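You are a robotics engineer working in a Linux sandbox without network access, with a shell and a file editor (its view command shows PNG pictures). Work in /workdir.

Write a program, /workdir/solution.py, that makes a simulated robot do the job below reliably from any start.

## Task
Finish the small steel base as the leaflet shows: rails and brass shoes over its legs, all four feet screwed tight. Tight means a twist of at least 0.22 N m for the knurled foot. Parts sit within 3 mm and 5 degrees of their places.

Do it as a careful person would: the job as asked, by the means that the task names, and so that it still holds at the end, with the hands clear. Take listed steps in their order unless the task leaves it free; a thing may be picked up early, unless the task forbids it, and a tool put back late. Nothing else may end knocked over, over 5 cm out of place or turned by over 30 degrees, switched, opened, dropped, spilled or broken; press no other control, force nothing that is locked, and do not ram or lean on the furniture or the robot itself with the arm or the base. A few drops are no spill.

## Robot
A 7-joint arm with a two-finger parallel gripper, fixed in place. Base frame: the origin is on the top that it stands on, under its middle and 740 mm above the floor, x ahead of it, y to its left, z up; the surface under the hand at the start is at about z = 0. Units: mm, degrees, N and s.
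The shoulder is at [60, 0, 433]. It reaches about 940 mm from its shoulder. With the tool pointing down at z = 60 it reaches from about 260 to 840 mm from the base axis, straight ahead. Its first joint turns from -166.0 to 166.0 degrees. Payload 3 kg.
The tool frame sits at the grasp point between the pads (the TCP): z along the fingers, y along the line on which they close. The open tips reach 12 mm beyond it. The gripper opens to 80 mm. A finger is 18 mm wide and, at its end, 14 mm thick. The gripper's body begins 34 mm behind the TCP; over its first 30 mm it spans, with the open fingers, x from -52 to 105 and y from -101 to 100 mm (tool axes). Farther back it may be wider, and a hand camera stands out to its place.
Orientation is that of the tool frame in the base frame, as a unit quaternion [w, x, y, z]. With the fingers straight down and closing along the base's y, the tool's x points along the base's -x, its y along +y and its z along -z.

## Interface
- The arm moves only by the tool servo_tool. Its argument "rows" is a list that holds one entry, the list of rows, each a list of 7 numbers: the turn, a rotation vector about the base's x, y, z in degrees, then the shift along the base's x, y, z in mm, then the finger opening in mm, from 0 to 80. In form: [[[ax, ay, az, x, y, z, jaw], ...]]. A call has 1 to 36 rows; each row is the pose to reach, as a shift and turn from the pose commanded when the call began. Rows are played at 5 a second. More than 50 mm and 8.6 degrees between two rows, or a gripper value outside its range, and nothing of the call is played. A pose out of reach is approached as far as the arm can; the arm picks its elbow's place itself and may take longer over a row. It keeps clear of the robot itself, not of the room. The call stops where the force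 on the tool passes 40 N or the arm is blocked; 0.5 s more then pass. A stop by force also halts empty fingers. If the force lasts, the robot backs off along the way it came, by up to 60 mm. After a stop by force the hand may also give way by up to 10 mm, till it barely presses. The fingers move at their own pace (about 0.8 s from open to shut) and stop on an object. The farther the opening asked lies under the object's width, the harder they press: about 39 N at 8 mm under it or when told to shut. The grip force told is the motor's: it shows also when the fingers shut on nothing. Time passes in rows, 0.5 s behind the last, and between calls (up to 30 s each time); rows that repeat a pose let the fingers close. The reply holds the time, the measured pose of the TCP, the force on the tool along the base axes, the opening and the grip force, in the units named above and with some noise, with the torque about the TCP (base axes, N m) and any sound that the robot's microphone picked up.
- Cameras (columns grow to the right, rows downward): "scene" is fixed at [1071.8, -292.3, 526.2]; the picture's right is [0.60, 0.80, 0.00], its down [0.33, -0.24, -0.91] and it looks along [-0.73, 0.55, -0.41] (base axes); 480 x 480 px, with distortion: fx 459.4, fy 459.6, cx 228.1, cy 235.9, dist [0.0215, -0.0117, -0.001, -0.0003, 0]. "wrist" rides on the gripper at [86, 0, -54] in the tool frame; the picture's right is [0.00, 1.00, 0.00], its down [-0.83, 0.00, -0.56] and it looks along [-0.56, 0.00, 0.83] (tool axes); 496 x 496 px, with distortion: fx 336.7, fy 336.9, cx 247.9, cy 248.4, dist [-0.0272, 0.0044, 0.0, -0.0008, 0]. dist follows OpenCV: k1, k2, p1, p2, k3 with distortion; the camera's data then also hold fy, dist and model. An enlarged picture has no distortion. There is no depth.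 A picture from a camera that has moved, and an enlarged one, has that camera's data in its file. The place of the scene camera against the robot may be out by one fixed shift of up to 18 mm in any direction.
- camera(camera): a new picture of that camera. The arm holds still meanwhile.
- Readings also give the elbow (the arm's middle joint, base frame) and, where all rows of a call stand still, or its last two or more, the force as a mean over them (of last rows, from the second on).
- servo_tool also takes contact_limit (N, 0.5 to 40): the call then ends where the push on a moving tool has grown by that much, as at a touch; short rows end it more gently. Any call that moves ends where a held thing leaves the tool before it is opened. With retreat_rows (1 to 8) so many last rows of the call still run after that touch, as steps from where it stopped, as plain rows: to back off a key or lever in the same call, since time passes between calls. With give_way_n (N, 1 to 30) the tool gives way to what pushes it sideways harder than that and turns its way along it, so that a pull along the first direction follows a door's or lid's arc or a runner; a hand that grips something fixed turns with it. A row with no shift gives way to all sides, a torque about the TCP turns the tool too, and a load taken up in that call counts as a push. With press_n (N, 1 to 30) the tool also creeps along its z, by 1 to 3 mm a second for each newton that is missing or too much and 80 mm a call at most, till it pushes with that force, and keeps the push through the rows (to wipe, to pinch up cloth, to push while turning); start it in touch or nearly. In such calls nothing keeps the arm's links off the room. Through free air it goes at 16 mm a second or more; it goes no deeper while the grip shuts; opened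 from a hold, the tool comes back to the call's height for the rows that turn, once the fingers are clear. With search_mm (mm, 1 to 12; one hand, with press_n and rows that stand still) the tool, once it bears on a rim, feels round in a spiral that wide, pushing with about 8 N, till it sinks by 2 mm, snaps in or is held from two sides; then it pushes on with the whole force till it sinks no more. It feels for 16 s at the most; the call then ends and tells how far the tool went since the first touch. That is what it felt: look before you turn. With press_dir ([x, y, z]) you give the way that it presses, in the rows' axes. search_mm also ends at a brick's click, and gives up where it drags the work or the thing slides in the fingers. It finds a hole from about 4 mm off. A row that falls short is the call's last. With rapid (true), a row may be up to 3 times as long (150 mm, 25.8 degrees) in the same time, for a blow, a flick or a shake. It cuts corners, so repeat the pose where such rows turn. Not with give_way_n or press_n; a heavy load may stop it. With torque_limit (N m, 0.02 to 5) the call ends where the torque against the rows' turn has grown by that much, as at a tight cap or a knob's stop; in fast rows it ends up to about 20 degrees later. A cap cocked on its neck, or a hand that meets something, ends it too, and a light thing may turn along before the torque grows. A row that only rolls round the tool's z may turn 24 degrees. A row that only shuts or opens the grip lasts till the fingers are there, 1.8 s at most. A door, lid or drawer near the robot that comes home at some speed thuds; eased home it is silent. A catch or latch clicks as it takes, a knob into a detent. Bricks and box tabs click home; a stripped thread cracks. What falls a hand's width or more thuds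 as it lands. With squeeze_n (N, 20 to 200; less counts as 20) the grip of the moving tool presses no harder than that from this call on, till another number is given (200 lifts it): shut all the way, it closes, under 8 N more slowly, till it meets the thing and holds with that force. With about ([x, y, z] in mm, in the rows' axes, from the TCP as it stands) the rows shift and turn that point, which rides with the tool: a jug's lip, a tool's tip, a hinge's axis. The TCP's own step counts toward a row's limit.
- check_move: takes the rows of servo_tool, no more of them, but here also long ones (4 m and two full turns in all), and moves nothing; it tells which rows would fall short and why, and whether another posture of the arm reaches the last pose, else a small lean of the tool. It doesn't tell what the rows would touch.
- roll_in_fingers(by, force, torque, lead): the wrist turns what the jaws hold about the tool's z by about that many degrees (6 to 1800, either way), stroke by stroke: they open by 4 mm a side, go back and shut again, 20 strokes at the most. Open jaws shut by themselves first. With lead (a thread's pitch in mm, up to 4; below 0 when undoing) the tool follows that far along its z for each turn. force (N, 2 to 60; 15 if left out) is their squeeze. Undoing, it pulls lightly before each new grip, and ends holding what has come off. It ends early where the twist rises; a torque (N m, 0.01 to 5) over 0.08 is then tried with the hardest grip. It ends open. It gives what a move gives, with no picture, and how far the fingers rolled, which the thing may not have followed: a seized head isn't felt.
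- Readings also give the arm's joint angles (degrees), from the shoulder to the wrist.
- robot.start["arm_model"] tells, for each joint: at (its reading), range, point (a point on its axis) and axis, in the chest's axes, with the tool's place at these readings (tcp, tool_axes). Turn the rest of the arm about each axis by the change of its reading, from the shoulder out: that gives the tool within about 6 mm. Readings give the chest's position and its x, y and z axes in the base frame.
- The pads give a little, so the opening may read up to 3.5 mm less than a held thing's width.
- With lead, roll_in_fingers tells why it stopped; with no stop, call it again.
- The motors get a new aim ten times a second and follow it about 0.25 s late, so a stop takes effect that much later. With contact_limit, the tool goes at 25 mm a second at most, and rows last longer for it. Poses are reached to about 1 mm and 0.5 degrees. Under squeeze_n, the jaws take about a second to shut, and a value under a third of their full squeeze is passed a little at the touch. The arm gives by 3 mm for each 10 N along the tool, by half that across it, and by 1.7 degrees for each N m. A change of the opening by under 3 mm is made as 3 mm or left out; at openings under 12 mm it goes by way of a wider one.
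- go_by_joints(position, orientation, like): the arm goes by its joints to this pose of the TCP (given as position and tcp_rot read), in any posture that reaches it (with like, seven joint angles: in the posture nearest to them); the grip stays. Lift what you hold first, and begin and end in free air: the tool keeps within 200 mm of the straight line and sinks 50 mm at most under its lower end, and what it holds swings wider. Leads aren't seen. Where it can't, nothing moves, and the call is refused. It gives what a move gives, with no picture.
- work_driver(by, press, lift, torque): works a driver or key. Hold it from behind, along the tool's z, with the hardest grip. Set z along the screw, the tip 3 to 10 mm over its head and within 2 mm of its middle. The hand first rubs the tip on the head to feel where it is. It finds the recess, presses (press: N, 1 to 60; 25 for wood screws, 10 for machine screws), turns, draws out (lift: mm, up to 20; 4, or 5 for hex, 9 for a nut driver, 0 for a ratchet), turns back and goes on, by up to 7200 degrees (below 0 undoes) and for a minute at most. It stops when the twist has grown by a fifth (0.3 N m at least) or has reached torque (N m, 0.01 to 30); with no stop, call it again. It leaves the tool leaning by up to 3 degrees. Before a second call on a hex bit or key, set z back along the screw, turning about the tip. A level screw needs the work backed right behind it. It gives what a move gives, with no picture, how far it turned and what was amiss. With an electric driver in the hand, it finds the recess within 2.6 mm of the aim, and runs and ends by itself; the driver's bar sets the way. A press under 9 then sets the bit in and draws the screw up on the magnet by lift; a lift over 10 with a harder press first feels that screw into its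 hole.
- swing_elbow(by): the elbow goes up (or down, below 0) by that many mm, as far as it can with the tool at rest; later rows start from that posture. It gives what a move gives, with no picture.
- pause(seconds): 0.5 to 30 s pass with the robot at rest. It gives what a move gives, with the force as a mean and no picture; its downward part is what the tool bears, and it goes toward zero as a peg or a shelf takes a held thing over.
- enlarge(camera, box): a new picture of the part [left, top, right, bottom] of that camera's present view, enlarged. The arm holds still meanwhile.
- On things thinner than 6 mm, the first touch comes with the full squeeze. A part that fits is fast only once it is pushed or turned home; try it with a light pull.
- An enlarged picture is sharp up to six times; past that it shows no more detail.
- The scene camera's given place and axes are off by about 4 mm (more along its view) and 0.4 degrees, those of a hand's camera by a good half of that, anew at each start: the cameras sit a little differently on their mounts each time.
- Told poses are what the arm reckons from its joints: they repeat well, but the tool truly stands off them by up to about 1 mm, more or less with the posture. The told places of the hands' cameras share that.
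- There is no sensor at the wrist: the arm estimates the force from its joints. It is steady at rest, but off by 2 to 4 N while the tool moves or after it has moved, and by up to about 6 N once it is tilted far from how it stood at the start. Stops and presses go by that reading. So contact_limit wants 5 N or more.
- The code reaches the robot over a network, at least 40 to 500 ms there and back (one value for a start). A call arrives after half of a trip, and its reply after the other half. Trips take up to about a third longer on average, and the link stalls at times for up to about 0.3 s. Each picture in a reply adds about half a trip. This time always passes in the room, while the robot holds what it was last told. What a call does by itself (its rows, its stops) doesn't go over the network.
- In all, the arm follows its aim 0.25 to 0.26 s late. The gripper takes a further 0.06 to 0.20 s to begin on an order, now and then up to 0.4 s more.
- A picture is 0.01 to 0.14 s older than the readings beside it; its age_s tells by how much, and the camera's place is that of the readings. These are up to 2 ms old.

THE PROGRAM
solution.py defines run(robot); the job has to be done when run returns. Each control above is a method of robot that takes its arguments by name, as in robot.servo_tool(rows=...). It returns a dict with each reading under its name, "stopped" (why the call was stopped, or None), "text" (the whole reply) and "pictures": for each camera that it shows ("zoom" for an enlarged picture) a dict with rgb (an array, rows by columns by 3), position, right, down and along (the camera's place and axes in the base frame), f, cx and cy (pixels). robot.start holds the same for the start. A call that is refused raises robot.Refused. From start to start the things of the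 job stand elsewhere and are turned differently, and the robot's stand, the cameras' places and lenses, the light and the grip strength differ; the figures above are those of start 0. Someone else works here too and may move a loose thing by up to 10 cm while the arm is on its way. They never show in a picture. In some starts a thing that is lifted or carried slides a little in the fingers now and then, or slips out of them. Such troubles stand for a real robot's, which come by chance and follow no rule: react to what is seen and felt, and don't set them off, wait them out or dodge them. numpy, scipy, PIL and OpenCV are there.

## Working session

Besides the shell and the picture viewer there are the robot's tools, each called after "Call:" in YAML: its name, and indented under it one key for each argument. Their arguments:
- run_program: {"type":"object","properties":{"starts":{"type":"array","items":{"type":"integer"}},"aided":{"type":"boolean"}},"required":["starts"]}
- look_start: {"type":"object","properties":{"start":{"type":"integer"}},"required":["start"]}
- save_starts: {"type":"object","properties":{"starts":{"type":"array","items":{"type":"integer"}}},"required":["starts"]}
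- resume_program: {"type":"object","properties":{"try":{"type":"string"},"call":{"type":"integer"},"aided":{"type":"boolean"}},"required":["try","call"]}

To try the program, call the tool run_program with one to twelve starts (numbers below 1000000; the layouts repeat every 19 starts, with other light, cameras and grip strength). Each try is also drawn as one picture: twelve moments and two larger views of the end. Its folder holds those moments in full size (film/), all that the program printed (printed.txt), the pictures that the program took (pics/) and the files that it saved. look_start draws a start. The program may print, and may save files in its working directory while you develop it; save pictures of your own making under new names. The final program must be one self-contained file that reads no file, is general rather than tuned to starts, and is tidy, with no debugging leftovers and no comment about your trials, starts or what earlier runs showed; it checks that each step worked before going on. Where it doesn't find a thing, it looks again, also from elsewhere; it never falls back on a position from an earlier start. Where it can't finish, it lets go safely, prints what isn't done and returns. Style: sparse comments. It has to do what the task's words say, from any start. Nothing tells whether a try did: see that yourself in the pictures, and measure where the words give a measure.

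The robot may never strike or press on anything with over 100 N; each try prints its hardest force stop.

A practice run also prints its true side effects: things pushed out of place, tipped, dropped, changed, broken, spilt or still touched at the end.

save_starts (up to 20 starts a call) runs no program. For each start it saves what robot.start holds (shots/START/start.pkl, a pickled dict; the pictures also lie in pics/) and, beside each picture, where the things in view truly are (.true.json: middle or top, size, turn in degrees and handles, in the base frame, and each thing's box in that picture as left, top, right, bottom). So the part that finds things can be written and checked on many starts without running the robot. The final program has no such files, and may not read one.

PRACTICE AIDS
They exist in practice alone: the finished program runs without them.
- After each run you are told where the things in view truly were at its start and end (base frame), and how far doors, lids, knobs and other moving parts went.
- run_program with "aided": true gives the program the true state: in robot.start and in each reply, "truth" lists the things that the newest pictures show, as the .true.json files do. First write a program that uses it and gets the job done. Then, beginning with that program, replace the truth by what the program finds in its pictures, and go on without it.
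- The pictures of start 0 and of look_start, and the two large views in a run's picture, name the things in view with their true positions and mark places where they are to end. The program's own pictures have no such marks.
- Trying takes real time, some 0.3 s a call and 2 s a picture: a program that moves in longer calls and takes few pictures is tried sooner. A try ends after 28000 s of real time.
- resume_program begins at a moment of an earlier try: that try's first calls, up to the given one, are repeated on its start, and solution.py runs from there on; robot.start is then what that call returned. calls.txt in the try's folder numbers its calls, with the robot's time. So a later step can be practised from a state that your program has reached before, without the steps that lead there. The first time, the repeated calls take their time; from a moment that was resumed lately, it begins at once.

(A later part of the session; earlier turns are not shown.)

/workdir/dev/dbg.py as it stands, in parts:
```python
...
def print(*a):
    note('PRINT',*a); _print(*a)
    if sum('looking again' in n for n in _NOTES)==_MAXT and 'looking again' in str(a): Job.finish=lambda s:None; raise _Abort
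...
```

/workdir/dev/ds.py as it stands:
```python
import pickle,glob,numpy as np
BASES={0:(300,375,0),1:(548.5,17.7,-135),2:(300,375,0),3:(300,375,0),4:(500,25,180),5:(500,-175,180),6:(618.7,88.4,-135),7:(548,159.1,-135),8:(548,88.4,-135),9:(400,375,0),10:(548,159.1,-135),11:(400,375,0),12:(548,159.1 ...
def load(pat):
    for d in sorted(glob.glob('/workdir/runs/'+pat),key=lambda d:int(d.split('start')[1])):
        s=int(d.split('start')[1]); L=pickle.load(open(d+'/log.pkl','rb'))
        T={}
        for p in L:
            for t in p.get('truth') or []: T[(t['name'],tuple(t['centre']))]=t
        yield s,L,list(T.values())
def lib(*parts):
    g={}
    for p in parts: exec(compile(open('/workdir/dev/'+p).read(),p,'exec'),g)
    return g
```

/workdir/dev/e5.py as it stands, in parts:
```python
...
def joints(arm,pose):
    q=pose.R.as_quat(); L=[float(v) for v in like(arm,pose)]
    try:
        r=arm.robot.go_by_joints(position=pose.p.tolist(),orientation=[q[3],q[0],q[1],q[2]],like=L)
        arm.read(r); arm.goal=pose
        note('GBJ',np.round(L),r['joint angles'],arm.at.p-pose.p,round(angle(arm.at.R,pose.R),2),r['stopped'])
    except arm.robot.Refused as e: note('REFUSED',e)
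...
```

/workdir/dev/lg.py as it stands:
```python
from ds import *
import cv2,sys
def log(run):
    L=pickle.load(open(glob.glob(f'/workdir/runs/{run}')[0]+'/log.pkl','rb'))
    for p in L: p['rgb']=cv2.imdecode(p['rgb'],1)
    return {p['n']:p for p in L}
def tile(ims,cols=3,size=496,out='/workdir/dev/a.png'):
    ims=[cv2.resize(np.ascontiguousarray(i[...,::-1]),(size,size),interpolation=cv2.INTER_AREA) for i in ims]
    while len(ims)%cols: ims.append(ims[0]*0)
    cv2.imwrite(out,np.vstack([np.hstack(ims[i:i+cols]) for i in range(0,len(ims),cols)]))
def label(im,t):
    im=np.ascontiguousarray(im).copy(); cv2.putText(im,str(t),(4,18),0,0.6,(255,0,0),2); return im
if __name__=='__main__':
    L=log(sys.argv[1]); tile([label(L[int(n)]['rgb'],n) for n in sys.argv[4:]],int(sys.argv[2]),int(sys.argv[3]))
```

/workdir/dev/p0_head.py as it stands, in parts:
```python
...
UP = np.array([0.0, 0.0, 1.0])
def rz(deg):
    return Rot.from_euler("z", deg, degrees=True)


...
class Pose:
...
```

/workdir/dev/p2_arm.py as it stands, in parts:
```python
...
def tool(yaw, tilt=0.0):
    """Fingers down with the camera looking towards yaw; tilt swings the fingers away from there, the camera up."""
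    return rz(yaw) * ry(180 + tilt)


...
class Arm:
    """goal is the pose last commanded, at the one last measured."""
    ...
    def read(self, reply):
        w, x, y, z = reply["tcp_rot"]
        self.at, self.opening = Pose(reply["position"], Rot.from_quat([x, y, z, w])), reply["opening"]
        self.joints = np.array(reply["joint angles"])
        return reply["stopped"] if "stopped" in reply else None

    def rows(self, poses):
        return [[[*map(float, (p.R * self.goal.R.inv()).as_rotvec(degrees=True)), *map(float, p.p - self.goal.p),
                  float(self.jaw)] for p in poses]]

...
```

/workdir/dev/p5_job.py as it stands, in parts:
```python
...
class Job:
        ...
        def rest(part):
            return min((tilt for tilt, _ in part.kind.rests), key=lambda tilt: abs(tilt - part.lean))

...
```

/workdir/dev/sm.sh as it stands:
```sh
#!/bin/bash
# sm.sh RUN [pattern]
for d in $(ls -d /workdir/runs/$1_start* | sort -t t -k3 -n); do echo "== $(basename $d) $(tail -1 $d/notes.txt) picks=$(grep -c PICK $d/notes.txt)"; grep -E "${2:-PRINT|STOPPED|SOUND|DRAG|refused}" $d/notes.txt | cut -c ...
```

Call:
resume_program:
  try: "017_start20"
  call: 334
  aided: true

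```text
start 20: the program ran to its end; ended at 966 s after 83 calls; force stops 0; side effects: none; picture: runs/018_start20/film.png
truly, at the start (base frame, mm): long walnut rail middle [685.0, 186.0, 7.0], turned -42.0 degrees; long walnut rail middle [747.0, 328.0, 7.0], turned -43.0 degrees; short maple rail middle [442.0, -171.0, 7.0], turned -40.0 degrees; short maple rail middle [382.0, -271.0, 7.0], turned -44.0 degrees; brass leg shoe middle [489.0, 181.0, 17.0], turned 47.0 degrees; brass leg shoe middle [424.0, 263.0, 17.0], turned -4.0 degrees; brass leg shoe middle [531.0, 249.0, 17.0], turned 142.0 degrees; brass leg shoe middle [397.0, 186.0, 17.0], turned 100.0 degrees; knurled foot middle [333.0, 87.0, 18.0], turned -21.0 degrees; knurled foot middle [415.0, 121.0, 18.0], turned -37.0 degrees; knurled foot middle [255.0, -42.0, 22.0], turned -135.0 degrees; knurled foot middle [222.0, 122.0, 18.0], turned -96.0 degrees; small steel base middle [548.0, 18.0, 70.0], turned -135.0 degrees
truly, at the end (base frame, mm): long walnut rail middle [492.0, 74.0, 87.0], turned -135.0 degrees; long walnut rail middle [605.0, -38.0, 87.0], turned 45.0 degrees; short maple rail middle [637.0, 106.0, 101.0], turned -45.0 degrees; short maple rail middle [460.0, -71.0, 101.0], turned -45.0 degrees; brass leg shoe middle [580.0, 162.0, 125.0], turned -46.0 degrees; brass leg shoe middle [517.0, -127.0, 125.0], turned -135.0 degrees; brass leg shoe middle [403.0, -14.0, 125.0], turned 135.0 degrees; knurled foot middle [333.0, 87.0, 18.0], turned -21.0 degrees; knurled foot middle [580.0, 163.0, 146.0], turned -50.0 degrees; knurled foot middle [255.0, -42.0, 22.0], turned -135.0 degrees; knurled foot middle [222.0, 122.0, 18.0], turned -96.0 degrees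; small steel base middle [548.0, 18.0, 70.0], turned -135.0 degrees; leaflet middle [936.0, 54.0, 133.0], turned -135.0 degrees
```

```bash
cd /workdir; cat runs/018_start20/out.txt | sed 's/None None//; s/\.0,/,/g'
```

```text
start 0.0 [(-12, [580, 162, 147.0])] [0.01, 0, 0.14] [-0.2, -0.8, 1.1] 53.4 0.2 [580.1 162.4 158.9] [  20.9   -3.2 -122.6] 
open 20.2 [(-12, [580, 162, 147.0])] [0.11, 0.18, 0.19] [1.1, -2.1, -0.9] 53.4 0.0 [580.3 163.4 158.7] [  24.6   -6.6 -104.9] 
open 40.2 [(-12, [580, 162, 147.0])] [0.05, 0.07, 0.0] [0.4, -0.9, -0.4] 53.4 0.0 [580.2 162.9 158.8] [ 28.3 -10.  -87.3] 
open 59.9 [(-12, [580, 162, 147.0])] [0.08, -0.07, 0.06] [0.3, -1.3, 1.2] 53.4 0.0 [580.2 163.2 158.9] [ 31.8 -13.1 -70.2] 
back 0.3 [(-12, [580, 162, 147.0])] [0.22, 0.03, 0.08] [-0.6, -1.2, 0.2] 53.4 0.0 [580.  163.1 158.2] [  20.2   -2.5 -121.1] 
shut 0.4 [(-12, [580, 162, 147.0])] [0.1, 0.03, 0.12] [-2.9, -3, 1.5] 34.4 20.0 [579.6 162.8 158.2] [  20.    -2.4 -121.2] 
s1 50.4 [(-62, [580, 162, 147.0])] [0.14, 0.05, -0.06] [-1.6, -4, 0.9] 34.4 21.0 [579.8 162.8 158. ] [ 30.6 -12.1 -78.7] 
s1 100.0 [(-112, [580, 162, 147.0])] [0.12, -0.05, 0.06] [0.6, -1.7, 0.8] 34.4 21.0 [580.  162.7 157.8] [ 39.3 -20.1 -35.3] 
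s1 150.5 [(-162, [580, 162, 146.0])] [0.14, 0, 0.09] [-2.4, -3.6, 0.2] 34.4 20.6 [580.  162.4 157.7] [ 49.5 -29.7   7.8] 
s1 -159.5 [(148, [580, 162, 146.0])] [0.01, -0.16, -0.06] [-2.7, -3.7, 0.0] 34.4 20.6 [579.7 161.9 157.7] [ 58.6 -38.6  51.6] 
shut 0.3 [(148, [580, 162, 146.0])] [-0.01, 0.13, 0.01] [-1.1, -3, -0.5] 34.4 20.9 [580.1 162.4 158.2] [  20.3   -2.7 -121.2] 
s2 60.2 [(88, [580, 162, 146.0])] [0.13, 0.22, -0.04] [-2.2, -4.1, 0.4] 34.4 21.5 [579.8 162.1 158.1] [ 32.9 -14.3 -70.3] 
s2 70.1 [(78, [580, 162, 146.0])] [0.05, 0.33, 0.13] [-1.7, -3.5, 0.3] 34.4 20.8 [579.7 162.1 158.1] [ 34.6 -15.7 -61.8] 
s2 80.2 [(68, [580, 162, 146.0])] [0.21, 0.25, 0.02] [-2.5, -3.4, 0.2] 34.4 21.2 [579.7 162.2 158.1] [ 36.4 -17.4 -52.9] 
s2 90.2 [(58, [580, 162, 146.0])] [0.07, 0.11, 0.16] [-2.2, -3.6, -0.4] 34.4 20.4 [579.6 162.2 158.1] [ 38.  -19.  -44.3] 
s2 100.1 [(48, [580, 162, 146.0])] [-0.08, 0.14, 0.04] [-2.2, -3.8, -1.2] 34.4 21.6 [579.6 162.3 158.1] [ 39.8 -20.7 -35.4] 
s2 110.4 [(38, [580, 162, 146.0])] [0.15, 0.1, 0.16] [-1.9, -5.1, -0.3] 34.4 20.8 [579.5 162.3 158.1] [ 41.6 -22.2 -26.6] 
s2 120.1 [(28, [580, 162, 146.0])] [0.02, 0.1, 0.11] [-2.2, -5.5, -0.6] 34.4 21.2 [579.5 162.4 158. ] [ 43.3 -23.8 -18. ] 
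s2 130.1 [(18, [580, 162, 146.0])] [-0.03, 0.12, 0.17] [-1.6, -3, -0.9] 34.4 20.9 [579.5 162.4 158. ] [ 46.4 -26.7 -10. ] 
s2 140.0 [(8, [580, 162, 146.0])] [0.18, 0.12, 0.15] [-2.8, -4.2, 1.8] 34.4 20.8 [579.5 162.5 158. ] [ 48.  -28.3  -1.3] 
s2 149.8 [(-2, [580, 162, 146.0])] [0.18, -0.02, 0.15] [-3, -3.6, 0.1] 34.4 21.4 [579.6 162.5 158. ] [ 49.6 -29.8   7.4] 
s2 159.8 [(-12, [580, 162, 146.0])] [0.25, 0.08, 0.22] [-4.3, -4.2, 0.0] 34.4 21.0 [579.6 162.6 158. ] [ 51.3 -31.4  16.3] 
s2 169.7 [(-22, [580, 162, 146.0])] [-0.01, 0.17, 0.33] [-2.1, -4.7, 0.8] 34.4 21.1 [579.6 162.6 157.9] [ 53.  -32.9  25.2] 
s2 179.9 [(-31, [580, 162, 146.0])] [-0.01, 0, 0.27] [-2.2, -3.3, -0.1] 34.4 21.6 [579.7 162.8 157.7] [ 55.8 -35.7  33.3] 
s2 -170.1 [(-39, [580, 162, 146.0])] [-0.02, 0.05, 0.41] [-2, -3.2, 0.4] 34.4 21.1 [580.  162.4 157.7] [ 57.4 -37.3  42.5] 
s2 -160.1 [(-41, [580, 163, 146.0])] [0.1, -0.2, 0.34] [-0.9, -5.5, 0.4] 34.4 21.0 [580.3 161.7 158.2] [ 58.8 -38.8  51.4] 
s2 -150.1 [(-42, [580, 163, 146.0])] [0.03, 0.06, 0.21] [-4, -5.1, 0.4] 34.4 21.2 [579.7 162.6 158.4] [ 60.3 -40.1  60.4] 
opened -149.8 [(-42, [580, 163, 146.0])] [0.07, -0.02, 0.07] [0.9, -2.4, -0.3] 46.4 0.0 [579.8 162.6 158.4] [ 60.3 -40.2  60.6] 
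shut 0.3 [(-42, [580, 163, 146.0])] [0.08, 0.06, -0.09] [-2.5, -3.6, 0.0] 34.4 21.2 [580.  162.3 157.9] [  19.6   -2.1 -121.4] 
s3 9.8 [(-42, [580, 163, 146.0])] [-0.03, 0.17, 0.26] [-1.1, -4.4, -0.3] 34.4 20.5 [580.7 161.6 158.4] [  21.4   -3.7 -113.1] 
s3 19.7 [(-44, [580, 163, 146.0])] [0, 0.03, 0.32] [-3.6, -5.6, 0.2] 34.4 20.8 [580.4 161.9 158.6] [  23.4   -5.6 -104.2] 
s3 29.8 [(-45, [580, 163, 146.0])] [-0.09, 0.34, 0.2] [-1.4, -5.1, -0.3] 34.4 20.4 [580.2 162.1 158.6] [ 25.1  -7.1 -95.6] 
s3 39.6 [(-46, [580, 163, 146.0])] [0.24, -0.05, 0.33] [-1, -6.2, -0.2] 34.4 20.7 [580.5 162.1 158.8] [ 26.8  -8.7 -87.1] 
s3 49.7 [(-46, [580, 163, 146.0])] [-0.05, -0.09, 0.13] [0.8, -2.3, -1.0] 34.4 20.3 [580.7 163.  158.8] [ 28.9 -10.5 -77.9] 
s3 59.9 [(-47, [580, 163, 146.0])] [-0.04, -0.22, 0.19] [0.3, -1.9, 0.0] 34.4 21.1 [580.7 163.  159. ] [ 30.6 -12.1 -69.2] 
s3 69.9 [(-48, [580, 163, 146.0])] [0, 0, 0.32] [0.8, -0.1, 0.0] 34.4 20.5 [581.  163.4 159.1] [ 34.  -15.2 -61.8] 
s3 80.0 [(-48, [580, 163, 146.0])] [0.18, -0.08, 0.23] [0.4, -2, -0.5] 34.4 21.2 [580.8 162.8 159. ] [ 35.7 -16.8 -53.2] 
s3 89.5 [(-49, [580, 163, 146.0])] [0.13, -0.27, 0.35] [-0.6, -2, -0.6] 34.4 20.5 [581.  162.9 159. ] [ 37.5 -18.4 -44.7] 
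s3 100.0 [(-50, [580, 163, 146.0])] [0.29, 0.14, 0.23] [-0.8, -1.5, 1.7] 34.4 20.3 [581.1 163.  159.1] [ 39.6 -20.4 -35.2] 
opened 100.0 [(-50, [580, 163, 146.0])] [0.07, -0.04, 0.09] [0.6, -1.1, -1.0] 46.4 0.0 [580.9 163.1 158.9] [ 39.6 -20.4 -35.1] 
```

```bash
cd /workdir; for d in runs/016_start* runs/017_start*; do echo -n "$(basename $d): "; grep -o -E "finger_force: [0-9.]+" $d/spy.txt | awk '$2>10{printf "%d\n",$2+.5}' | uniq | awk '{a[int($1/3)*3]++} END{for(k in a) printf "%s:%d ",k,a[k]; print ""}'; done; grep -B3 -A3 -E "missed the foot" runs/017_start20/notes.txt | head -12; grep -n -E "^(665|666|667|668|669|670) " runs/017_start20/spy.txt | cut -c1-330
```

```text
016_start10: 24:17 27:7 
016_start2: 21:11 24:7 
016_start4: 33:8 36:28 
017_start20: 18:3 21:23 
017_start21: 33:2 42:6 45:12 
017_start23: 18:2 21:1 24:4 27:3 
017_start26: 21:1 24:1 
017_start28: 42:9 45:1 
017_start29: 42:55 
017_start30: 21:3 24:1 27:7 30:34 
017_start31: 27:1 30:2 
017_start32: 18:1 30:4 33:31 
017_start33: 33:8 36:21 
017_start34: 42:2 45:1 
017_start35: 15:2 21:1 24:1 27:2 33:16 36:26 
656 t=2397 c=59 PICK foot [255. -42.  27.] 2 grip [ 0. -0. -5.] tilt 24 jaw 50 lifts 2
662 t=2412 c=59 locate foot 0.85 [ 0.8 -0.1  0.7]
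664 t=2421 c=59 shut 43.8
666 t=2426 c=59 PRINT the fingers missed the foot; looking again
671 t=2440 c=59 unwind None [  33.  -41.  -21.  127.  -23.   59. -163.] [4.6, -37.4, -1.9, 128.3, -1.8, 55.1, -178.6]
674 t=2442 c=60 fit_rails 0.81 [547.96  17.03 140.  ] -135.2
676 t=2447 c=64 PICK foot [256. -42.  28.] 2 grip [-0.  0. -5.] tilt 24 jaw 50 lifts 2
679 t=2462 c=64 unwind None [-36. -20.  37. 156.  -7.  58. -44.] [-13.9, -16.8, 13.7, 155.5, -15.5, 58.8, -36.2]
683 t=2468 c=64 locate foot 0.85 [ 0.1 -0.2  0.5]
685 t=2477 c=64 shut 44.0
687 t=2481 c=64 PRINT the fingers missed the foot; looking again
694 t=2496 c=65 fit_rails 0.82 [548.02  17.35 140.  ] -135.2
665:665 servo_tool {} rows=4 | t: 2423.1 ; position: [255.3, -41.4, 30.8] ; tcp_rot: [-0.193, -0.374, 0.904, -0.079] ; wrist_force: [2.7, -1.5, 1.0] ; mean force: [2.71, -1.58, 1.17] ; moment: [0.06, 0.24, 0.11] ; opening: 49.8 ; finger_force: 0.1 ; joint angles: [1.1, 36.4, -12.7, 157.4, -84.1, 12.1, 30.5]
666:666 servo_tool {} rows=6 | t: 2425.5 ; position: [272.6, -32.0, 92.5] ; tcp_rot: [-0.193, -0.374, 0.904, -0.078] ; wrist_force: [1.7, -1.1, 0.4] ; moment: [0.02, 0.09, 0.06] ; opening: 49.8 ; finger_force: 0.1 ; joint angles: [-4.5, 18.6, -4.5, 166.3, -61.4, 20.3, 8.3]
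667:667 servo_tool {} rows=2 | t: 2426.9 ; position: [272.9, -31.8, 92.5] ; tcp_rot: [-0.193, -0.374, 0.904, -0.079] ; wrist_force: [1.6, -1.3, 0.8] ; mean force: [1.8, -1.41, 0.82] ; moment: [0.05, 0.06, 0.06] ; opening: 49.8 ; finger_force: 0.1 ; joint angles: [-4.5, 18.5, -4.4, 166.3, -61.3, 20.4, 8.3]
668:668 servo_tool {} rows=5 | t: 2428.9 ; position: [272.6, -31.4, 117.8] ; tcp_rot: [-0.193, -0.373, 0.904, -0.079] ; wrist_force: [1.7, -1.0, 0.7] ; moment: [-0.02, 0.22, -0.14] ; opening: 49.8 ; finger_force: 0.1 ; joint angles: [-6.3, 11.0, -1.4, 169.8, -53.2, 23.5, 0.7]
669:669 servo_tool {} rows=8 | t: 2431.5 ; position: [386.6, -48.4, 305.3] ; tcp_rot: [-0.194, -0.374, 0.904, -0.078] ; wrist_force: [1.3, -0.9, 1.0] ; moment: [-0.06, 0.04, 0.02] ; opening: 80.0 ; finger_force: 0.1 ; joint angles: [-3.5, -16.3, 3.0, 155.2, -18.6, 59.9, -33.6]
670:670 servo_tool {} rows=29 | t: 2438.2 ; position: [507.3, 15.9, 687.7] ; tcp_rot: [-0.005, 0.956, 0.015, 0.292] ; wrist_force: [-0.8, -2.0, -0.2] ; moment: [-0.08, -0.23, 0.42] ; opening: 80.0 ; finger_force: 0.0 ; joint angles: [32.8, -40.9, -20.8, 127.4, -22.9, 58.7, -163.0]
```

```bash
cd /workdir/dev
grep -m2 -E "roll " ../runs/017_start33/notes.txt | cut -c1-150; grep -m1 -B2 roll_in ../runs/017_start33/spy.txt | cut -c1-330
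cat > x2.py <<'E'
def run(robot):
    np.set_printoptions(suppress=True,linewidth=250,precision=2)
    arm=Arm.__new__(Arm); arm.robot=robot; arm.read(robot.start); arm.goal=Pose(arm.at.p,tool(arm.at.yaw+180)); arm.jaw=52
    out=open('out.txt','w'); P0=Pose([*arm.goal.p[:2],159.5],arm.goal.R); rep={}
    def play(poses,jaw=None,**o):
        arm.jaw=arm.jaw if jaw is None else jaw
        r=robot.servo_tool(rows=arm.rows(poses),**o); arm.read(r); arm.goal=poses[-1]; rep.update(r)
        if r.get('heard') or r['stopped']: print('HEARD',r.get('heard'),r['stopped'],file=out)
    def yaw():
        T=robot.camera(camera='wrist').get('truth') or []
        return [(t['yaw'],t['centre'][2]) for t in T if 'foot' in t['name'] and t['centre'][2]>100][0]
    def at(a): return Pose(P0.p-UP*1.25*a/360,rz(-a)*P0.R)
    def roll(a,b,pre=0,**o): play([at(a)]*pre+[at(x) for x in np.linspace(a,b,int(abs(b-a)/22)+2)[1:]],**o)
    play([P0]*2); print(yaw(),file=out); total=0
    for s in range(24):
        n=2 if s<10 else 35 if s<12 else 5; M=[]; Y=[]
        for k in range(n):
            roll(140*k/n,140*(k+1)/n,pre=k==0,jaw=0); M.append(rep['moment'][2])
            if n>5 and k%5==4: Y.append(yaw()[0])
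        f=rep['finger_force']; y=yaw(); p=arm.at.p
        roll(140,0,pre=1,jaw=46)
        print(s,y,f,p,np.array(M).reshape(-1,5).mean(1) if n>2 else M,Y,'back',rep['moment'][2],arm.joints[[0,2,6]],rep['t'],file=out,flush=True)
E
cat p0_head.py p1_vision.py p2_arm.py x2.py > ../solution.py
```

```text
394 t=879 c=63 roll 1170.0 None None [402.9 127.1 160.6] [ 77.5  15.8 -46.2 158.   45.5  15.5 118.5]
406 t=946 c=63 roll 325.0 the twist at the wrist rose to the torque asked for None [402.9 127.4 159.3] [ 39.5   9.9 -15.4 160.9  14.    9.8  16.3]
392 servo_tool {} rows=5 | t: 806.7 ; position: [404.2, 127.1, 195.1] ; tcp_rot: [0.001, 0.941, -0.34, 0.0] ; wrist_force: [-1.2, -2.0, 1.1] ; mean force: [-0.97, -2.02, 0.88] ; moment: [0.23, -0.16, 0.18] ; opening: 52.1 ; finger_force: 0.0 ; joint angles: [51.7, 1.7, -30.7, 162.0, 2.6, 16.5, -121.7]
393 servo_tool {'contact_limit': 7} rows=13 | t: 809.9 ; position: [404.7, 127.5, 164.9] ; tcp_rot: [0.001, 0.941, -0.34, 0.0] ; wrist_force: [0.5, -0.4, 0.0] ; moment: [0.1, 0.07, 0.17] ; opening: 52.1 ; finger_force: 0.0 ; joint angles: [48.0, 9.2, -23.2, 160.6, 17.6, 11.5, -132.5]
394 roll_in_fingers {'force': 15, 'by': 1800, 'lead': 1.25, 'torque': 0.45} rows= | t: 878.9 ; position: [402.9, 127.1, 160.6] ; tcp_rot: [0.003, 0.908, 0.418, 0.0] ; wrist_force: [0.7, -0.7, 0.2] ; mean force: [0.56, -0.59, 0.36] ; moment: [0.24, 0.11, 0.14] ; opening: 53.5 ; finger_force: 0.1 ; joint angles: [77.5, 15.8, -46.2
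```

Call:
resume_program:
  try: "017_start33"
  call: 393
  aided: true

```text
start 33: the program ran to its end; ended at 1043 s after 214 calls; force stops 0; side effects: none; picture: runs/019_start33/film.png
truly, at the start (base frame, mm): long walnut rail middle [671.0, 343.0, 7.0], turned -46.0 degrees; long walnut rail middle [708.0, 449.0, 7.0], turned -48.0 degrees; short maple rail middle [429.0, -23.0, 7.0], turned -46.0 degrees; brass leg shoe middle [471.0, 310.0, 17.0], turned -83.0 degrees; brass leg shoe middle [253.0, 246.0, 17.0], turned 157.0 degrees; brass leg shoe middle [421.0, 255.0, 17.0], turned -43.0 degrees; knurled foot middle [325.0, 284.0, 18.0], turned 131.0 degrees; knurled foot middle [423.0, 377.0, 18.0], turned -85.0 degrees; knurled foot middle [352.0, 196.0, 22.0], turned 174.0 degrees; small steel base middle [548.0, 159.0, 70.0], turned -135.0 degrees
truly, at the end (base frame, mm): long walnut rail middle [495.0, 213.0, 87.0], turned -136.0 degrees; long walnut rail middle [606.0, 97.0, 87.0], turned 44.0 degrees; short maple rail middle [640.0, 242.0, 101.0], turned 134.0 degrees; short maple rail middle [460.0, 70.0, 101.0], turned -46.0 degrees; brass leg shoe middle [696.0, 184.0, 125.0], turned -46.0 degrees; brass leg shoe middle [405.0, 127.0, 125.0], turned 132.0 degrees; brass leg shoe middle [585.0, 300.0, 125.0], turned 44.0 degrees; brass leg shoe middle [516.0, 12.0, 125.0], turned 134.0 degrees; knurled foot middle [325.0, 284.0, 18.0], turned 131.0 degrees; knurled foot middle [405.0, 127.0, 146.0], turned 99.0 degrees; knurled foot middle [352.0, 196.0, 22.0], turned 174.0 degrees; small steel base middle [551.0, 156.0, 70.0], turned -136.0 degrees
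```

```bash
cd /workdir; cat runs/019_start33/out.txt | sed 's/\.0,/,/g'; cd dev; ./sm.sh 017 'PRINT|STOPPED|DRAG|PICK|SET|shut|refused|no room' 130 | sed -n '/start21/,/start26/p' | sed 's/; looking again//'
```

```text
(-100, 151.0)
0 (120, 150.0) 36.1 [403.1 127.3 159.3] [0.18, 0.02] [] back 0.0 [  45.5  -20.3 -134.6] 817.1
1 (-21, 150.0) 35.8 [402.9 127.3 159.2] [0.13, 0.05] [] back 0.08 [  47.8  -22.3 -135.7] 823.4
2 (-161, 149.0) 35.0 [402.5 127.4 159.6] [0.15, 0.11] [] back 0.1 [  47.1  -21.6 -135.1] 829.7
3 (59, 149.0) 36.1 [402.9 127.5 159.7] [0.11, -0.01] [] back 0.1 [  44.2  -19.5 -132.8] 835.8
4 (-82, 148.0) 35.9 [403.1 127.6 159.7] [0.01, 0.04] [] back 0.04 [  43.8  -18.9 -133.9] 842.2
5 (137, 148.0) 36.0 [402.8 127.7 159.9] [0.07, 0.09] [] back 0.11 [  46.3  -21.  -134.9] 848.0
6 (-3, 148.0) 36.0 [402.7 127.5 160.2] [0.07, 0.1] [] back 0.02 [  44.4  -19.7 -132.9] 854.8
7 (-143, 147.0) 35.8 [402.5 127.4 160.4] [0.13, 0.11] [] back 0.12 [  45.8  -20.7 -135.1] 861.0
8 (76, 147.0) 36.1 [402.5 127.5 160.5] [0.09, 0.0] [] back 0.1 [  45.5  -20.4 -134. ] 867.8
9 (-64, 146.0) 35.9 [402.5 127.4 160.2] [0.1, 0.08] [] back 0.23 [  43.5  -18.9 -132. ] 874.5
10 (156, 146.0) 35.6 [402.4 127.5 160.1] [0.1  0.17 0.16 0.3  0.25 0.26 0.4 ] [-85, -105, -125, -144, -164, 176, 156.0] back 0.07 [  42.4  -18.1 -131.8] 907.2
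11 (99, 146.0) 34.7 [404.2 130.4 162.8] [0.51 0.68 0.84 0.68 0.77 0.76 0.86] [138, 128, 116, 110, 104, 99, 99.0] back 0.15 [  42.9  -18.4 -132.4] 940.3
12 (99, 146.0) 35.8 [404.1 129.  163.1] [0.77] [] back 0.06 [  40.9  -16.7 -131.2] 949.7
13 (99, 146.0) 35.7 [405.1 128.3 163. ] [0.83] [] back 0.05 [  41.   -17.  -131.1] 958.0
14 (99, 146.0) 35.1 [404.5 128.2 163.4] [0.8] [] back 0.21 [  38.3  -14.7 -129.9] 966.4
15 (99, 146.0) 35.7 [404.5 128.  163.3] [0.77] [] back 0.09 [  39.4  -15.7 -129.7] 974.6
16 (99, 146.0) 35.6 [405.4 128.2 163.2] [0.81] [] back 0.12 [  37.8  -14.3 -129.3] 983.1
17 (99, 146.0) 36.2 [404.5 129.  163.2] [0.84] [] back 0.13 [  37.7  -14.3 -128.8] 991.3
18 (98, 146.0) 36.2 [403.6 130.5 163.2] [0.88] [] back 0.08 [  36.8  -13.6 -128.2] 999.8
19 (98, 146.0) 35.1 [404.9 128.3 163.4] [0.69] [] back 0.13 [  35.3  -12.4 -127.5] 1008.3
20 (98, 146.0) 36.5 [405.  127.4 163.6] [0.71] [] back 0.2 [  34.7  -11.8 -126.8] 1017.4
21 (98, 146.0) 34.7 [405.  126.9 163.6] [0.78] [] back 0.09 [  33.7  -10.9 -127.7] 1025.8
22 (99, 146.0) 34.5 [405.6 126.8 163.8] [0.76] [] back 0.17 [  33.5  -10.8 -127.4] 1035.0
23 (99, 146.0) 34.6 [405.5 126.7 163.7] [0.79] [] back 0.16 [  33.2  -10.5 -127.7] 1043.3
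== 017_start21 748 t=1454 c=440 real 1505 picks=10
81 t=127 PICK long walnut rail [-29. 320.   6.] 0 grip [63.  0.  1.] tilt 10 jaw 58 lifts 3
90 t=173 shut 0.0
92 t=176 PRINT the fingers missed the long walnut rail
112 t=196 PICK long walnut rail [ 85. 332.   6.] 0 grip [57.  0.  1.] tilt 10 jaw 58 lifts 3
114 t=223 refused
114 t=223 PICK long walnut rail [-99. 351.   6.] 0 grip [51.  0.  1.] tilt 10 jaw 58 lifts 3
116 t=241 refused
116 t=241 PICK long walnut rail [-99. 351.   6.] 0 grip [-57.   0.   3.] tilt 30 jaw 58 lifts 3
125 t=275 shut 43.5
128 t=284 unwind refused [ 36.  16.  89. 137.   6.  65.  41.]
129 t=289 unwind refused [-47.  25. 102. 145.   1.  56.  59.]
132 t=294 unwind refused [-48.  22. 103. 145.   4.  56.  57.]
133 t=295 unwind refused [-72.  33. 113. 154.  -9.  61.  57.]
136 t=301 unwind refused [-73.  32. 114. 154.  -7.  60.  55.]
168 t=358 STOPPED stopped in row 5: the held thing left the tool; the commanded pose is now the measured one
168 t=358 PRINT the arm was stopped: stopped in row 5: the held thing left the tool
242 t=489 PICK long walnut rail [ 85. 333.   6.] 0 grip [57. -0.  2.] tilt 20 jaw 58 lifts 3
246 t=510 refused
299 t=592 PICK long walnut rail [ 85. 333.   6.] 0 grip [69.  0.  2.] tilt 20 jaw 58 lifts 3
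303 t=612 refused
346 t=688 PICK long walnut rail [ 85. 333.   6.] 0 grip [69.  0.  1.] tilt 10 jaw 58 lifts 3
351 t=707 refused
408 t=788 PICK long walnut rail [ 85. 333.   6.] 0 grip [81.  0.  3.] tilt 30 jaw 58 lifts 3
412 t=806 refused
462 t=885 PICK long walnut rail [ 84. 333.   6.] 0 grip [ 9. -0.  1.] tilt 10 jaw 58 lifts 3
471 t=935 shut 43.5
473 t=942 SET DOWN 0 [-47. 373.  16.]
474 t=945 PRINT the arm was stopped: it fell short
476 t=947 SET DOWN 0 [-45. 383.  16.]
477 t=949 unwind refused [-53.  30. 122. 167. -70.  15.  40.]
478 t=952 unwind refused [ -7.  24. 114. 148. -35.  56. -16.]
559 t=1089 PICK long walnut rail [-35. 379.   5.] 0 grip [-57.   0.   1.] tilt 10 jaw 58 lifts 2
568 t=1119 shut 43.6
675 t=1330 PRINT no loose long walnut rail was found
748 t=1454 PRINT no loose long walnut rail was found
== 017_start23 207 t=392 c=51 real 390 picks=3
61 t=83 PICK long walnut rail [764. 106.   6.] 0 grip [-57.   0.   1.] tilt 10 jaw 58 lifts 2
69 t=113 shut 0.0
71 t=117 PRINT the fingers missed the long walnut rail
85 t=134 PICK long walnut rail [694. 107.   6.] 0 grip [-81.   0.   1.] tilt 10 jaw 58 lifts 2
93 t=158 shut 43.7
94 t=159 STOPPED stopped in row 5: the held thing left the tool; the commanded pose is now the measured one
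94 t=159 PRINT the arm was stopped: stopped in row 5: the held thing left the tool
107 t=176 PICK long walnut rail [696. 106.   7.] 0 grip [-75.   0.   1.] tilt 10 jaw 58 lifts 2
115 t=200 shut 43.7
155 t=274 DRAG [841.  77.   6.] tilt 8 spare 15 [-30.  -1.   0.]
162 t=292 STOPPED stopped in row 7: the force on the tool passed its limit at 40 N (the readings are from after the stop); th
162 t=292 PRINT the arm was stopped: stopped in row 7: the force on the tool passed its limit at 40 N (the readings are from 
171 t=308 DRAG [841.  75.   6.] tilt 8 spare 16 [-30.  -1.   0.]
186 t=340 DRAG [832.  76.   6.] tilt 8 spare 24 [-30.  -0.   0.]
192 t=359 STOPPED stopped in row 7: the force on the tool passed its limit at 40 N (the readings are from after the stop); th
192 t=359 PRINT the arm was stopped: stopped in row 7: the force on the tool passed its limit at 40 N (the readings are from 
201 t=375 DRAG [832.  75.   6.] tilt 8 spare 24 [-30.  -0.   0.]
207 t=392 STOPPED stopped in row 7: the force on the tool passed its limit at 40 N (the readings are from after the stop); th
207 t=392 PRINT the arm was stopped: stopped in row 7: the force on the tool passed its limit at 40 N (the readings are from 
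== 017_start26 156 t=330 c=56 real 371 picks=1
```

```bash
cd /workdir/dev
cat > sp.py <<'E'
import sys,re
run=sys.argv[1]; L=open(f'/workdir/runs/{run}/spy.txt').read().split('\n')
for a in sys.argv[2:]:
    a,b=(a.split('-')*2)[:2]
    for l in L[int(a)-1:int(b)]:
        l=re.sub(r' ; (mean force|moment|finger_force): [^;]*',' ',l); l=re.sub(r'(position|tcp_rot|wrist_force|joint angles|opening): ','',l).replace('servo_tool','sv').replace(', ',',').replace('  ',' ').replace('; the commanded pose is now the measured one','')
        print(l[:330])
E
python3 sp.py 017_start23 156-162 184-186; ./sm.sh 017 'PRINT|STOPPED|DRAG|PICK|SET|pressed|refused|no room' 130 | sed -n '/start26/,/start28/p;/start31/,/start32/p' | sed 's/; looking again//'
```

```text
156 sv {} rows=4 | t: 276.9 ; [425.9,-55.4,305.6] ; [-0.056,0.004,0.998,-0.014] ; [0.7,0.9,-1.1] ; 49.8 ; [-6.3,-15.8,-1.5,155.4,-3.9,46.7,-4.6]
157 sv {} rows=36 | t: 284.8 ; [812.3,71.2,305.2] ; [-0.003,0.998,-0.007,0.067] ; [0.4,-0.3,-1.7] ; 49.8 ; [-5.9,41.4,15.2,79.7,-13.0,52.8,-167.0]
158 sv {} rows=1 | t: 285.5 ; [816.4,74.6,305.5] ; [-0.002,0.997,0.011,0.07] ; [1.1,0.9,-0.6] ; 49.8 ; [-5.8,42.1,15.5,78.5,-13.4,53.0,-168.8]
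159 sv {} rows=12 | t: 288.6 ; [840.5,76.7,76.7] ; [-0.002,0.997,0.011,0.071] ; [-0.3,1.6,-0.2] ; moment: [-0.15,-0.23,-0.07] ; 49.8 ; [-2.3,71.4,12.5,60.5,-17.6,41.7,-167.9]
160 camera {'camera': 'wrist'} rows= | taken
161 sv {} rows=5 | t: 290.5 ; [840.0,75.1,38.0] ; [-0.002,0.997,0.011,0.07] ; [0.9,1.1,0.0] ; 49.8 ; [-1.7,77.6,12.2,54.7,-17.8,41.2,-168.5]
162 sv {'contact_limit': 6} rows=7 | t: 292.3 ; [840.5,74.7,27.4] ; [-0.001,0.997,0.011,0.07] ; [1.3,0.6,0.4] ; 49.8 ; [-1.4,79.8,12.2,52.1,-17.8,41.5,-168.7] ; stops so far: 1,the hardest at 40 N ; stopped in row 7: the force on the tool passed its limit at 40 N (the readings are from after the stop)
184 camera {'camera': 'wrist'} rows= | taken
185 enlarge {'camera': 'wrist','box': [249,53,407,211]} rows= | 3.08 times; it has an f,cx and cy of its own
186 enlarge {'camera': 'wrist','box': [120,301,204,385]} rows= | 5.84 times; it has an f,cx and cy of its own
== 017_start26 156 t=330 c=56 real 371 picks=1
58 t=86 PICK long walnut rail [676. 325.   7.] 0 grip [-57.   0.   1.] tilt 10 jaw 58 lifts 2
90 t=164 DRAG [722. 500.   7.] tilt 26 spare 19 [-65. -62.   0.]
98 t=187 pressed [0.67 0.45 1.78]
99 t=191 STOPPED stopped in row 18: the arm was blocked; the commanded pose is now the measured one
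99 t=191 PRINT the arm was stopped: stopped in row 18: the arm was blocked
109 t=208 DRAG [722. 501.   6.] tilt 26 spare 19 [-65. -62.   0.]
113 t=226 PRINT the long walnut rail isn't where it was
124 t=243 DRAG [720. 499.   7.] tilt 26 spare 20 [-66. -62.   0.]
128 t=260 PRINT the long walnut rail isn't where it was
138 t=278 DRAG [720. 499.   7.] tilt 26 spare 20 [-66. -62.   0.]
142 t=295 PRINT the long walnut rail isn't where it was
152 t=312 DRAG [720. 499.   7.] tilt 26 spare 20 [-66. -62.   0.]
156 t=330 PRINT the long walnut rail isn't where it was
== 017_start28 196 t=472 c=85 real 486 picks=5
== 017_start31 209 t=496 c=68 real 464 picks=4
59 t=96 PICK long walnut rail [626. 367.   7.] 0 grip [63.  0.  1.] tilt 10 jaw 58 lifts 2
93 t=197 DRAG [714. 446.   6.] tilt 13 spare 27 [-27. -13.   0.]
99 t=216 pressed [0.44 0.59 0.67]
107 t=230 DRAG [710. 444.   6.] tilt 8 spare 13 [-27. -13.   0.]
113 t=252 pressed [0.82 0.55 0.86]
114 t=254 STOPPED stopped in row 3: the force on the tool passed its limit at 40 N (the readings are from after the stop); th
114 t=254 PRINT the arm was stopped: stopped in row 3: the force on the tool passed its limit at 40 N (the readings are from 
123 t=272 DRAG [709. 445.   6.] tilt 8 spare 13 [-27. -13.   0.]
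127 t=288 PRINT the long walnut rail isn't where it was
138 t=309 DRAG [709. 445.   6.] tilt 8 spare 13 [-27. -13.   0.]
144 t=330 pressed [0.11 0.06 0.9 ]
145 t=332 STOPPED stopped in row 3: the force on the tool passed its limit at 40 N (the readings are from after the stop); th
145 t=332 PRINT the arm was stopped: stopped in row 3: the force on the tool passed its limit at 40 N (the readings are from 
154 t=350 DRAG [709. 446.   7.] tilt 8 spare 13 [-27. -13.   0.]
160 t=371 pressed [0.78 0.36 0.65]
168 t=385 PICK long walnut rail [706. 443.   6.] 0 grip [-69.   0.   1.] tilt 10 jaw 58 lifts 2
178 t=418 SET DOWN 0 [614. 436.  15.]
187 t=445 PICK long walnut rail [581. 495.   7.] 0 grip [-57.  -0.   1.] tilt 10 jaw 58 lifts 2
193 t=461 PRINT the long walnut rail isn't where it was
203 t=480 PICK long walnut rail [581. 494.   7.] 0 grip [-57.   0.   1.] tilt 10 jaw 58 lifts 2
209 t=496 PRINT the long walnut rail isn't where it was
== 017_start32 645 t=1730 c=84 real 1732 picks=13
```

```bash
cd /workdir/dev; python3 sp.py 017_start31 97-101 111-114 159-162; python3 sp.py 017_start26 96-99;  grep -E "locate" ../runs/017_start26/notes.txt ../runs/017_start31/notes.txt | cut -d: -f2 | tail -16; python3 - <<'E'
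from lg import *
ims=[]
for r,ns in (('017_start23',(160,)),('017_start26',(96,113)),('017_start31',(127,193))):
    L=log(r)
    for n in ns:
        n=min(L,key=lambda k:abs(k-n)); ims.append(label(L[n]['rgb'],f'{r[-2:]} {n}'))
tile(ims,3,400)
E
```

```text
97 camera {'camera': 'wrist'} rows= | taken
98 sv {} rows=5 | t: 214.3 ; [706.3,444.1,39.2] ; [-0.025,0.97,0.216,0.111] ; [-0.5,0.9,1.6] ; 49.7 ; [26.6,75.1,12.0,61.2,-23.1,32.9,-158.4]
99 sv {'contact_limit': 6} rows=7 | t: 216.5 ; [706.5,444.8,27.9] ; [-0.025,0.97,0.216,0.111] ; [-0.5,0.4,1.7] ; 49.6 ; [26.8,77.1,12.0,59.0,-23.1,33.1,-158.7] ; stopped in row 7: the force on the tool changed by as much as was asked; the commanded pose now lies on the row's line,as far along as the tool got
100 sv {} rows=10 | t: 219.4 ; [679.2,431.5,25.7] ; [-0.025,0.97,0.216,0.11] ; [-0.7,0.4,1.4] ; 49.7 ; [26.2,70.9,10.7,71.9,-25.0,26.5,-155.0]
101 sv {} rows=6 | t: 221.5 ; [679.1,431.7,95.5] ; [-0.025,0.97,0.216,0.111] ; [0.6,1.1,0.8] ; 49.7 ; [24.5,61.0,12.6,79.6,-25.2,29.1,-154.7]
111 camera {'camera': 'wrist'} rows= | taken
112 sv {} rows=5 | t: 249.9 ; [708.7,445.0,38.7] ; [-0.014,0.974,0.216,0.068] ; [0.4,0.8,2.6] ; 49.7 ; [26.4,79.1,14.8,52.1,-22.3,43.1,-161.2]
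113 sv {'contact_limit': 6} rows=7 | t: 252.4 ; [709.3,445.6,27.5] ; [-0.015,0.974,0.216,0.068] ; [-1.5,0.1,0.9] ; 49.7 ; [26.7,81.4,14.8,49.3,-22.2,43.5,-161.7] ; stopped in row 7: the force on the tool changed by as much as was asked; the commanded pose now lies on the row's line,as far along as the tool got
114 sv {} rows=10 | t: 253.7 ; [709.8,445.5,27.4] ; [-0.014,0.974,0.216,0.068] ; [-2.2,-0.8,0.6] ; 49.7 ; [26.8,81.7,14.8,48.8,-22.2,43.7,-161.7] ; stops so far: 1,the hardest at 40 N ; stopped in row 3: the force on the tool passed its limit at 40 N (the readings are from after the stop)
159 sv {} rows=5 | t: 368.5 ; [709.3,445.7,39.2] ; [-0.015,0.975,0.212,0.069] ; [-0.9,-0.4,0.8] ; 49.7 ; [32.5,77.9,3.7,52.7,-7.2,41.6,-166.5] ; stops so far: 2,the hardest at 40 N
160 sv {'contact_limit': 6} rows=7 | t: 371.2 ; [709.6,445.9,27.5] ; [-0.015,0.975,0.212,0.068] ; [-1.4,-0.6,1.0] ; 49.7 ; [32.6,80.4,3.8,49.8,-7.3,42.1,-166.5] ; stops so far: 2,the hardest at 40 N ; stopped in row 7: the force on the tool changed by as much as was asked; the commanded pose now lies on the row's line,as far alo
161 sv {} rows=10 | t: 374.1 ; [682.7,433.3,25.9] ; [-0.015,0.975,0.212,0.069] ; [-0.6,0.6,3.2] ; 49.7 ; [32.3,72.3,3.6,66.2,-8.3,33.8,-164.8] ; stops so far: 2,the hardest at 40 N
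162 sv {} rows=6 | t: 376.2 ; [682.3,433.5,95.2] ; [-0.015,0.975,0.212,0.069] ; [-1.4,1.4,-0.8] ; 49.7 ; [31.4,62.1,4.7,74.3,-9.2,36.0,-164.3] ; stops so far: 2,the hardest at 40 N
96 camera {'camera': 'wrist'} rows= | taken
97 sv {} rows=6 | t: 184.9 ; [713.2,493.2,39.4] ; [-0.084,0.906,0.359,0.208] ; [2.6,1.1,-0.9] ; 49.8 ; [32.9,79.6,6.2,57.2,-4.2,17.7,-186.9]
98 sv {'contact_limit': 6} rows=7 | t: 186.9 ; [714.3,493.3,29.6] ; [-0.084,0.906,0.359,0.208] ; [1.4,1.7,0.0] ; 49.8 ; [32.9,81.8,6.3,54.5,-4.5,18.3,-186.9] ; stopped in row 7: the force on the tool changed by as much as was asked; the commanded pose now lies on the row's line,as far along as the tool got
99 sv {} rows=26 | t: 191.2 ; [667.7,448.9,28.4] ; [-0.085,0.905,0.359,0.21] ; [1.1,2.9,-0.4] ; 49.8 ; [30.5,69.3,6.2,81.4,-6.3,3.8,-185.7] ; the wrist leant on something,up to 19 N ; stops so far: 1 ; stopped in row 18: the arm was blocked
64 t=108 c=15 locate long walnut rail 0.75 [ 0.4  0.  -0.6]
96 t=183 c=19 locate long walnut rail 0.67 [-0.3  0.3 -1. ]
113 t=226 c=28 locate long walnut rail 0.59 [-1.6 -1.6  0.1]
128 t=260 c=37 locate long walnut rail 0.5 [ 1.5 -0.9  1. ]
142 t=295 c=47 locate long walnut rail 0.58 [-0.2 -0.3 -1. ]
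156 t=330 c=56 locate long walnut rail 0.61 [-0.1 -0.4 -0.8]
66 t=131 c=14 locate foot 0.98 [-0.6  0.9 -0.3]
66 t=131 c=15 locate long walnut rail 0.71 [-0.9  0.3  0.1]
97 t=212 c=18 locate long walnut rail 0.88 [-1.3  0.8 -0. ]
111 t=247 c=25 locate long walnut rail 0.92 [-1.   0.9  0.2]
127 t=288 c=31 locate long walnut rail 0.02 [0.1 0.2 0.1]
142 t=325 c=38 locate long walnut rail 0.89 [0.2 0.7 0.2]
158 t=366 c=45 locate long walnut rail 0.75 [ 0.1 -0.2  0.1]
174 t=406 c=53 locate long walnut rail 0.68 [-0.4  1.5 -0.4]
193 t=461 c=63 locate long walnut rail 0.51 [-0.4 -0.4  0.1]
209 t=496 c=68 locate long walnut rail 0.58 [-1.   1.7 -0.2]
```

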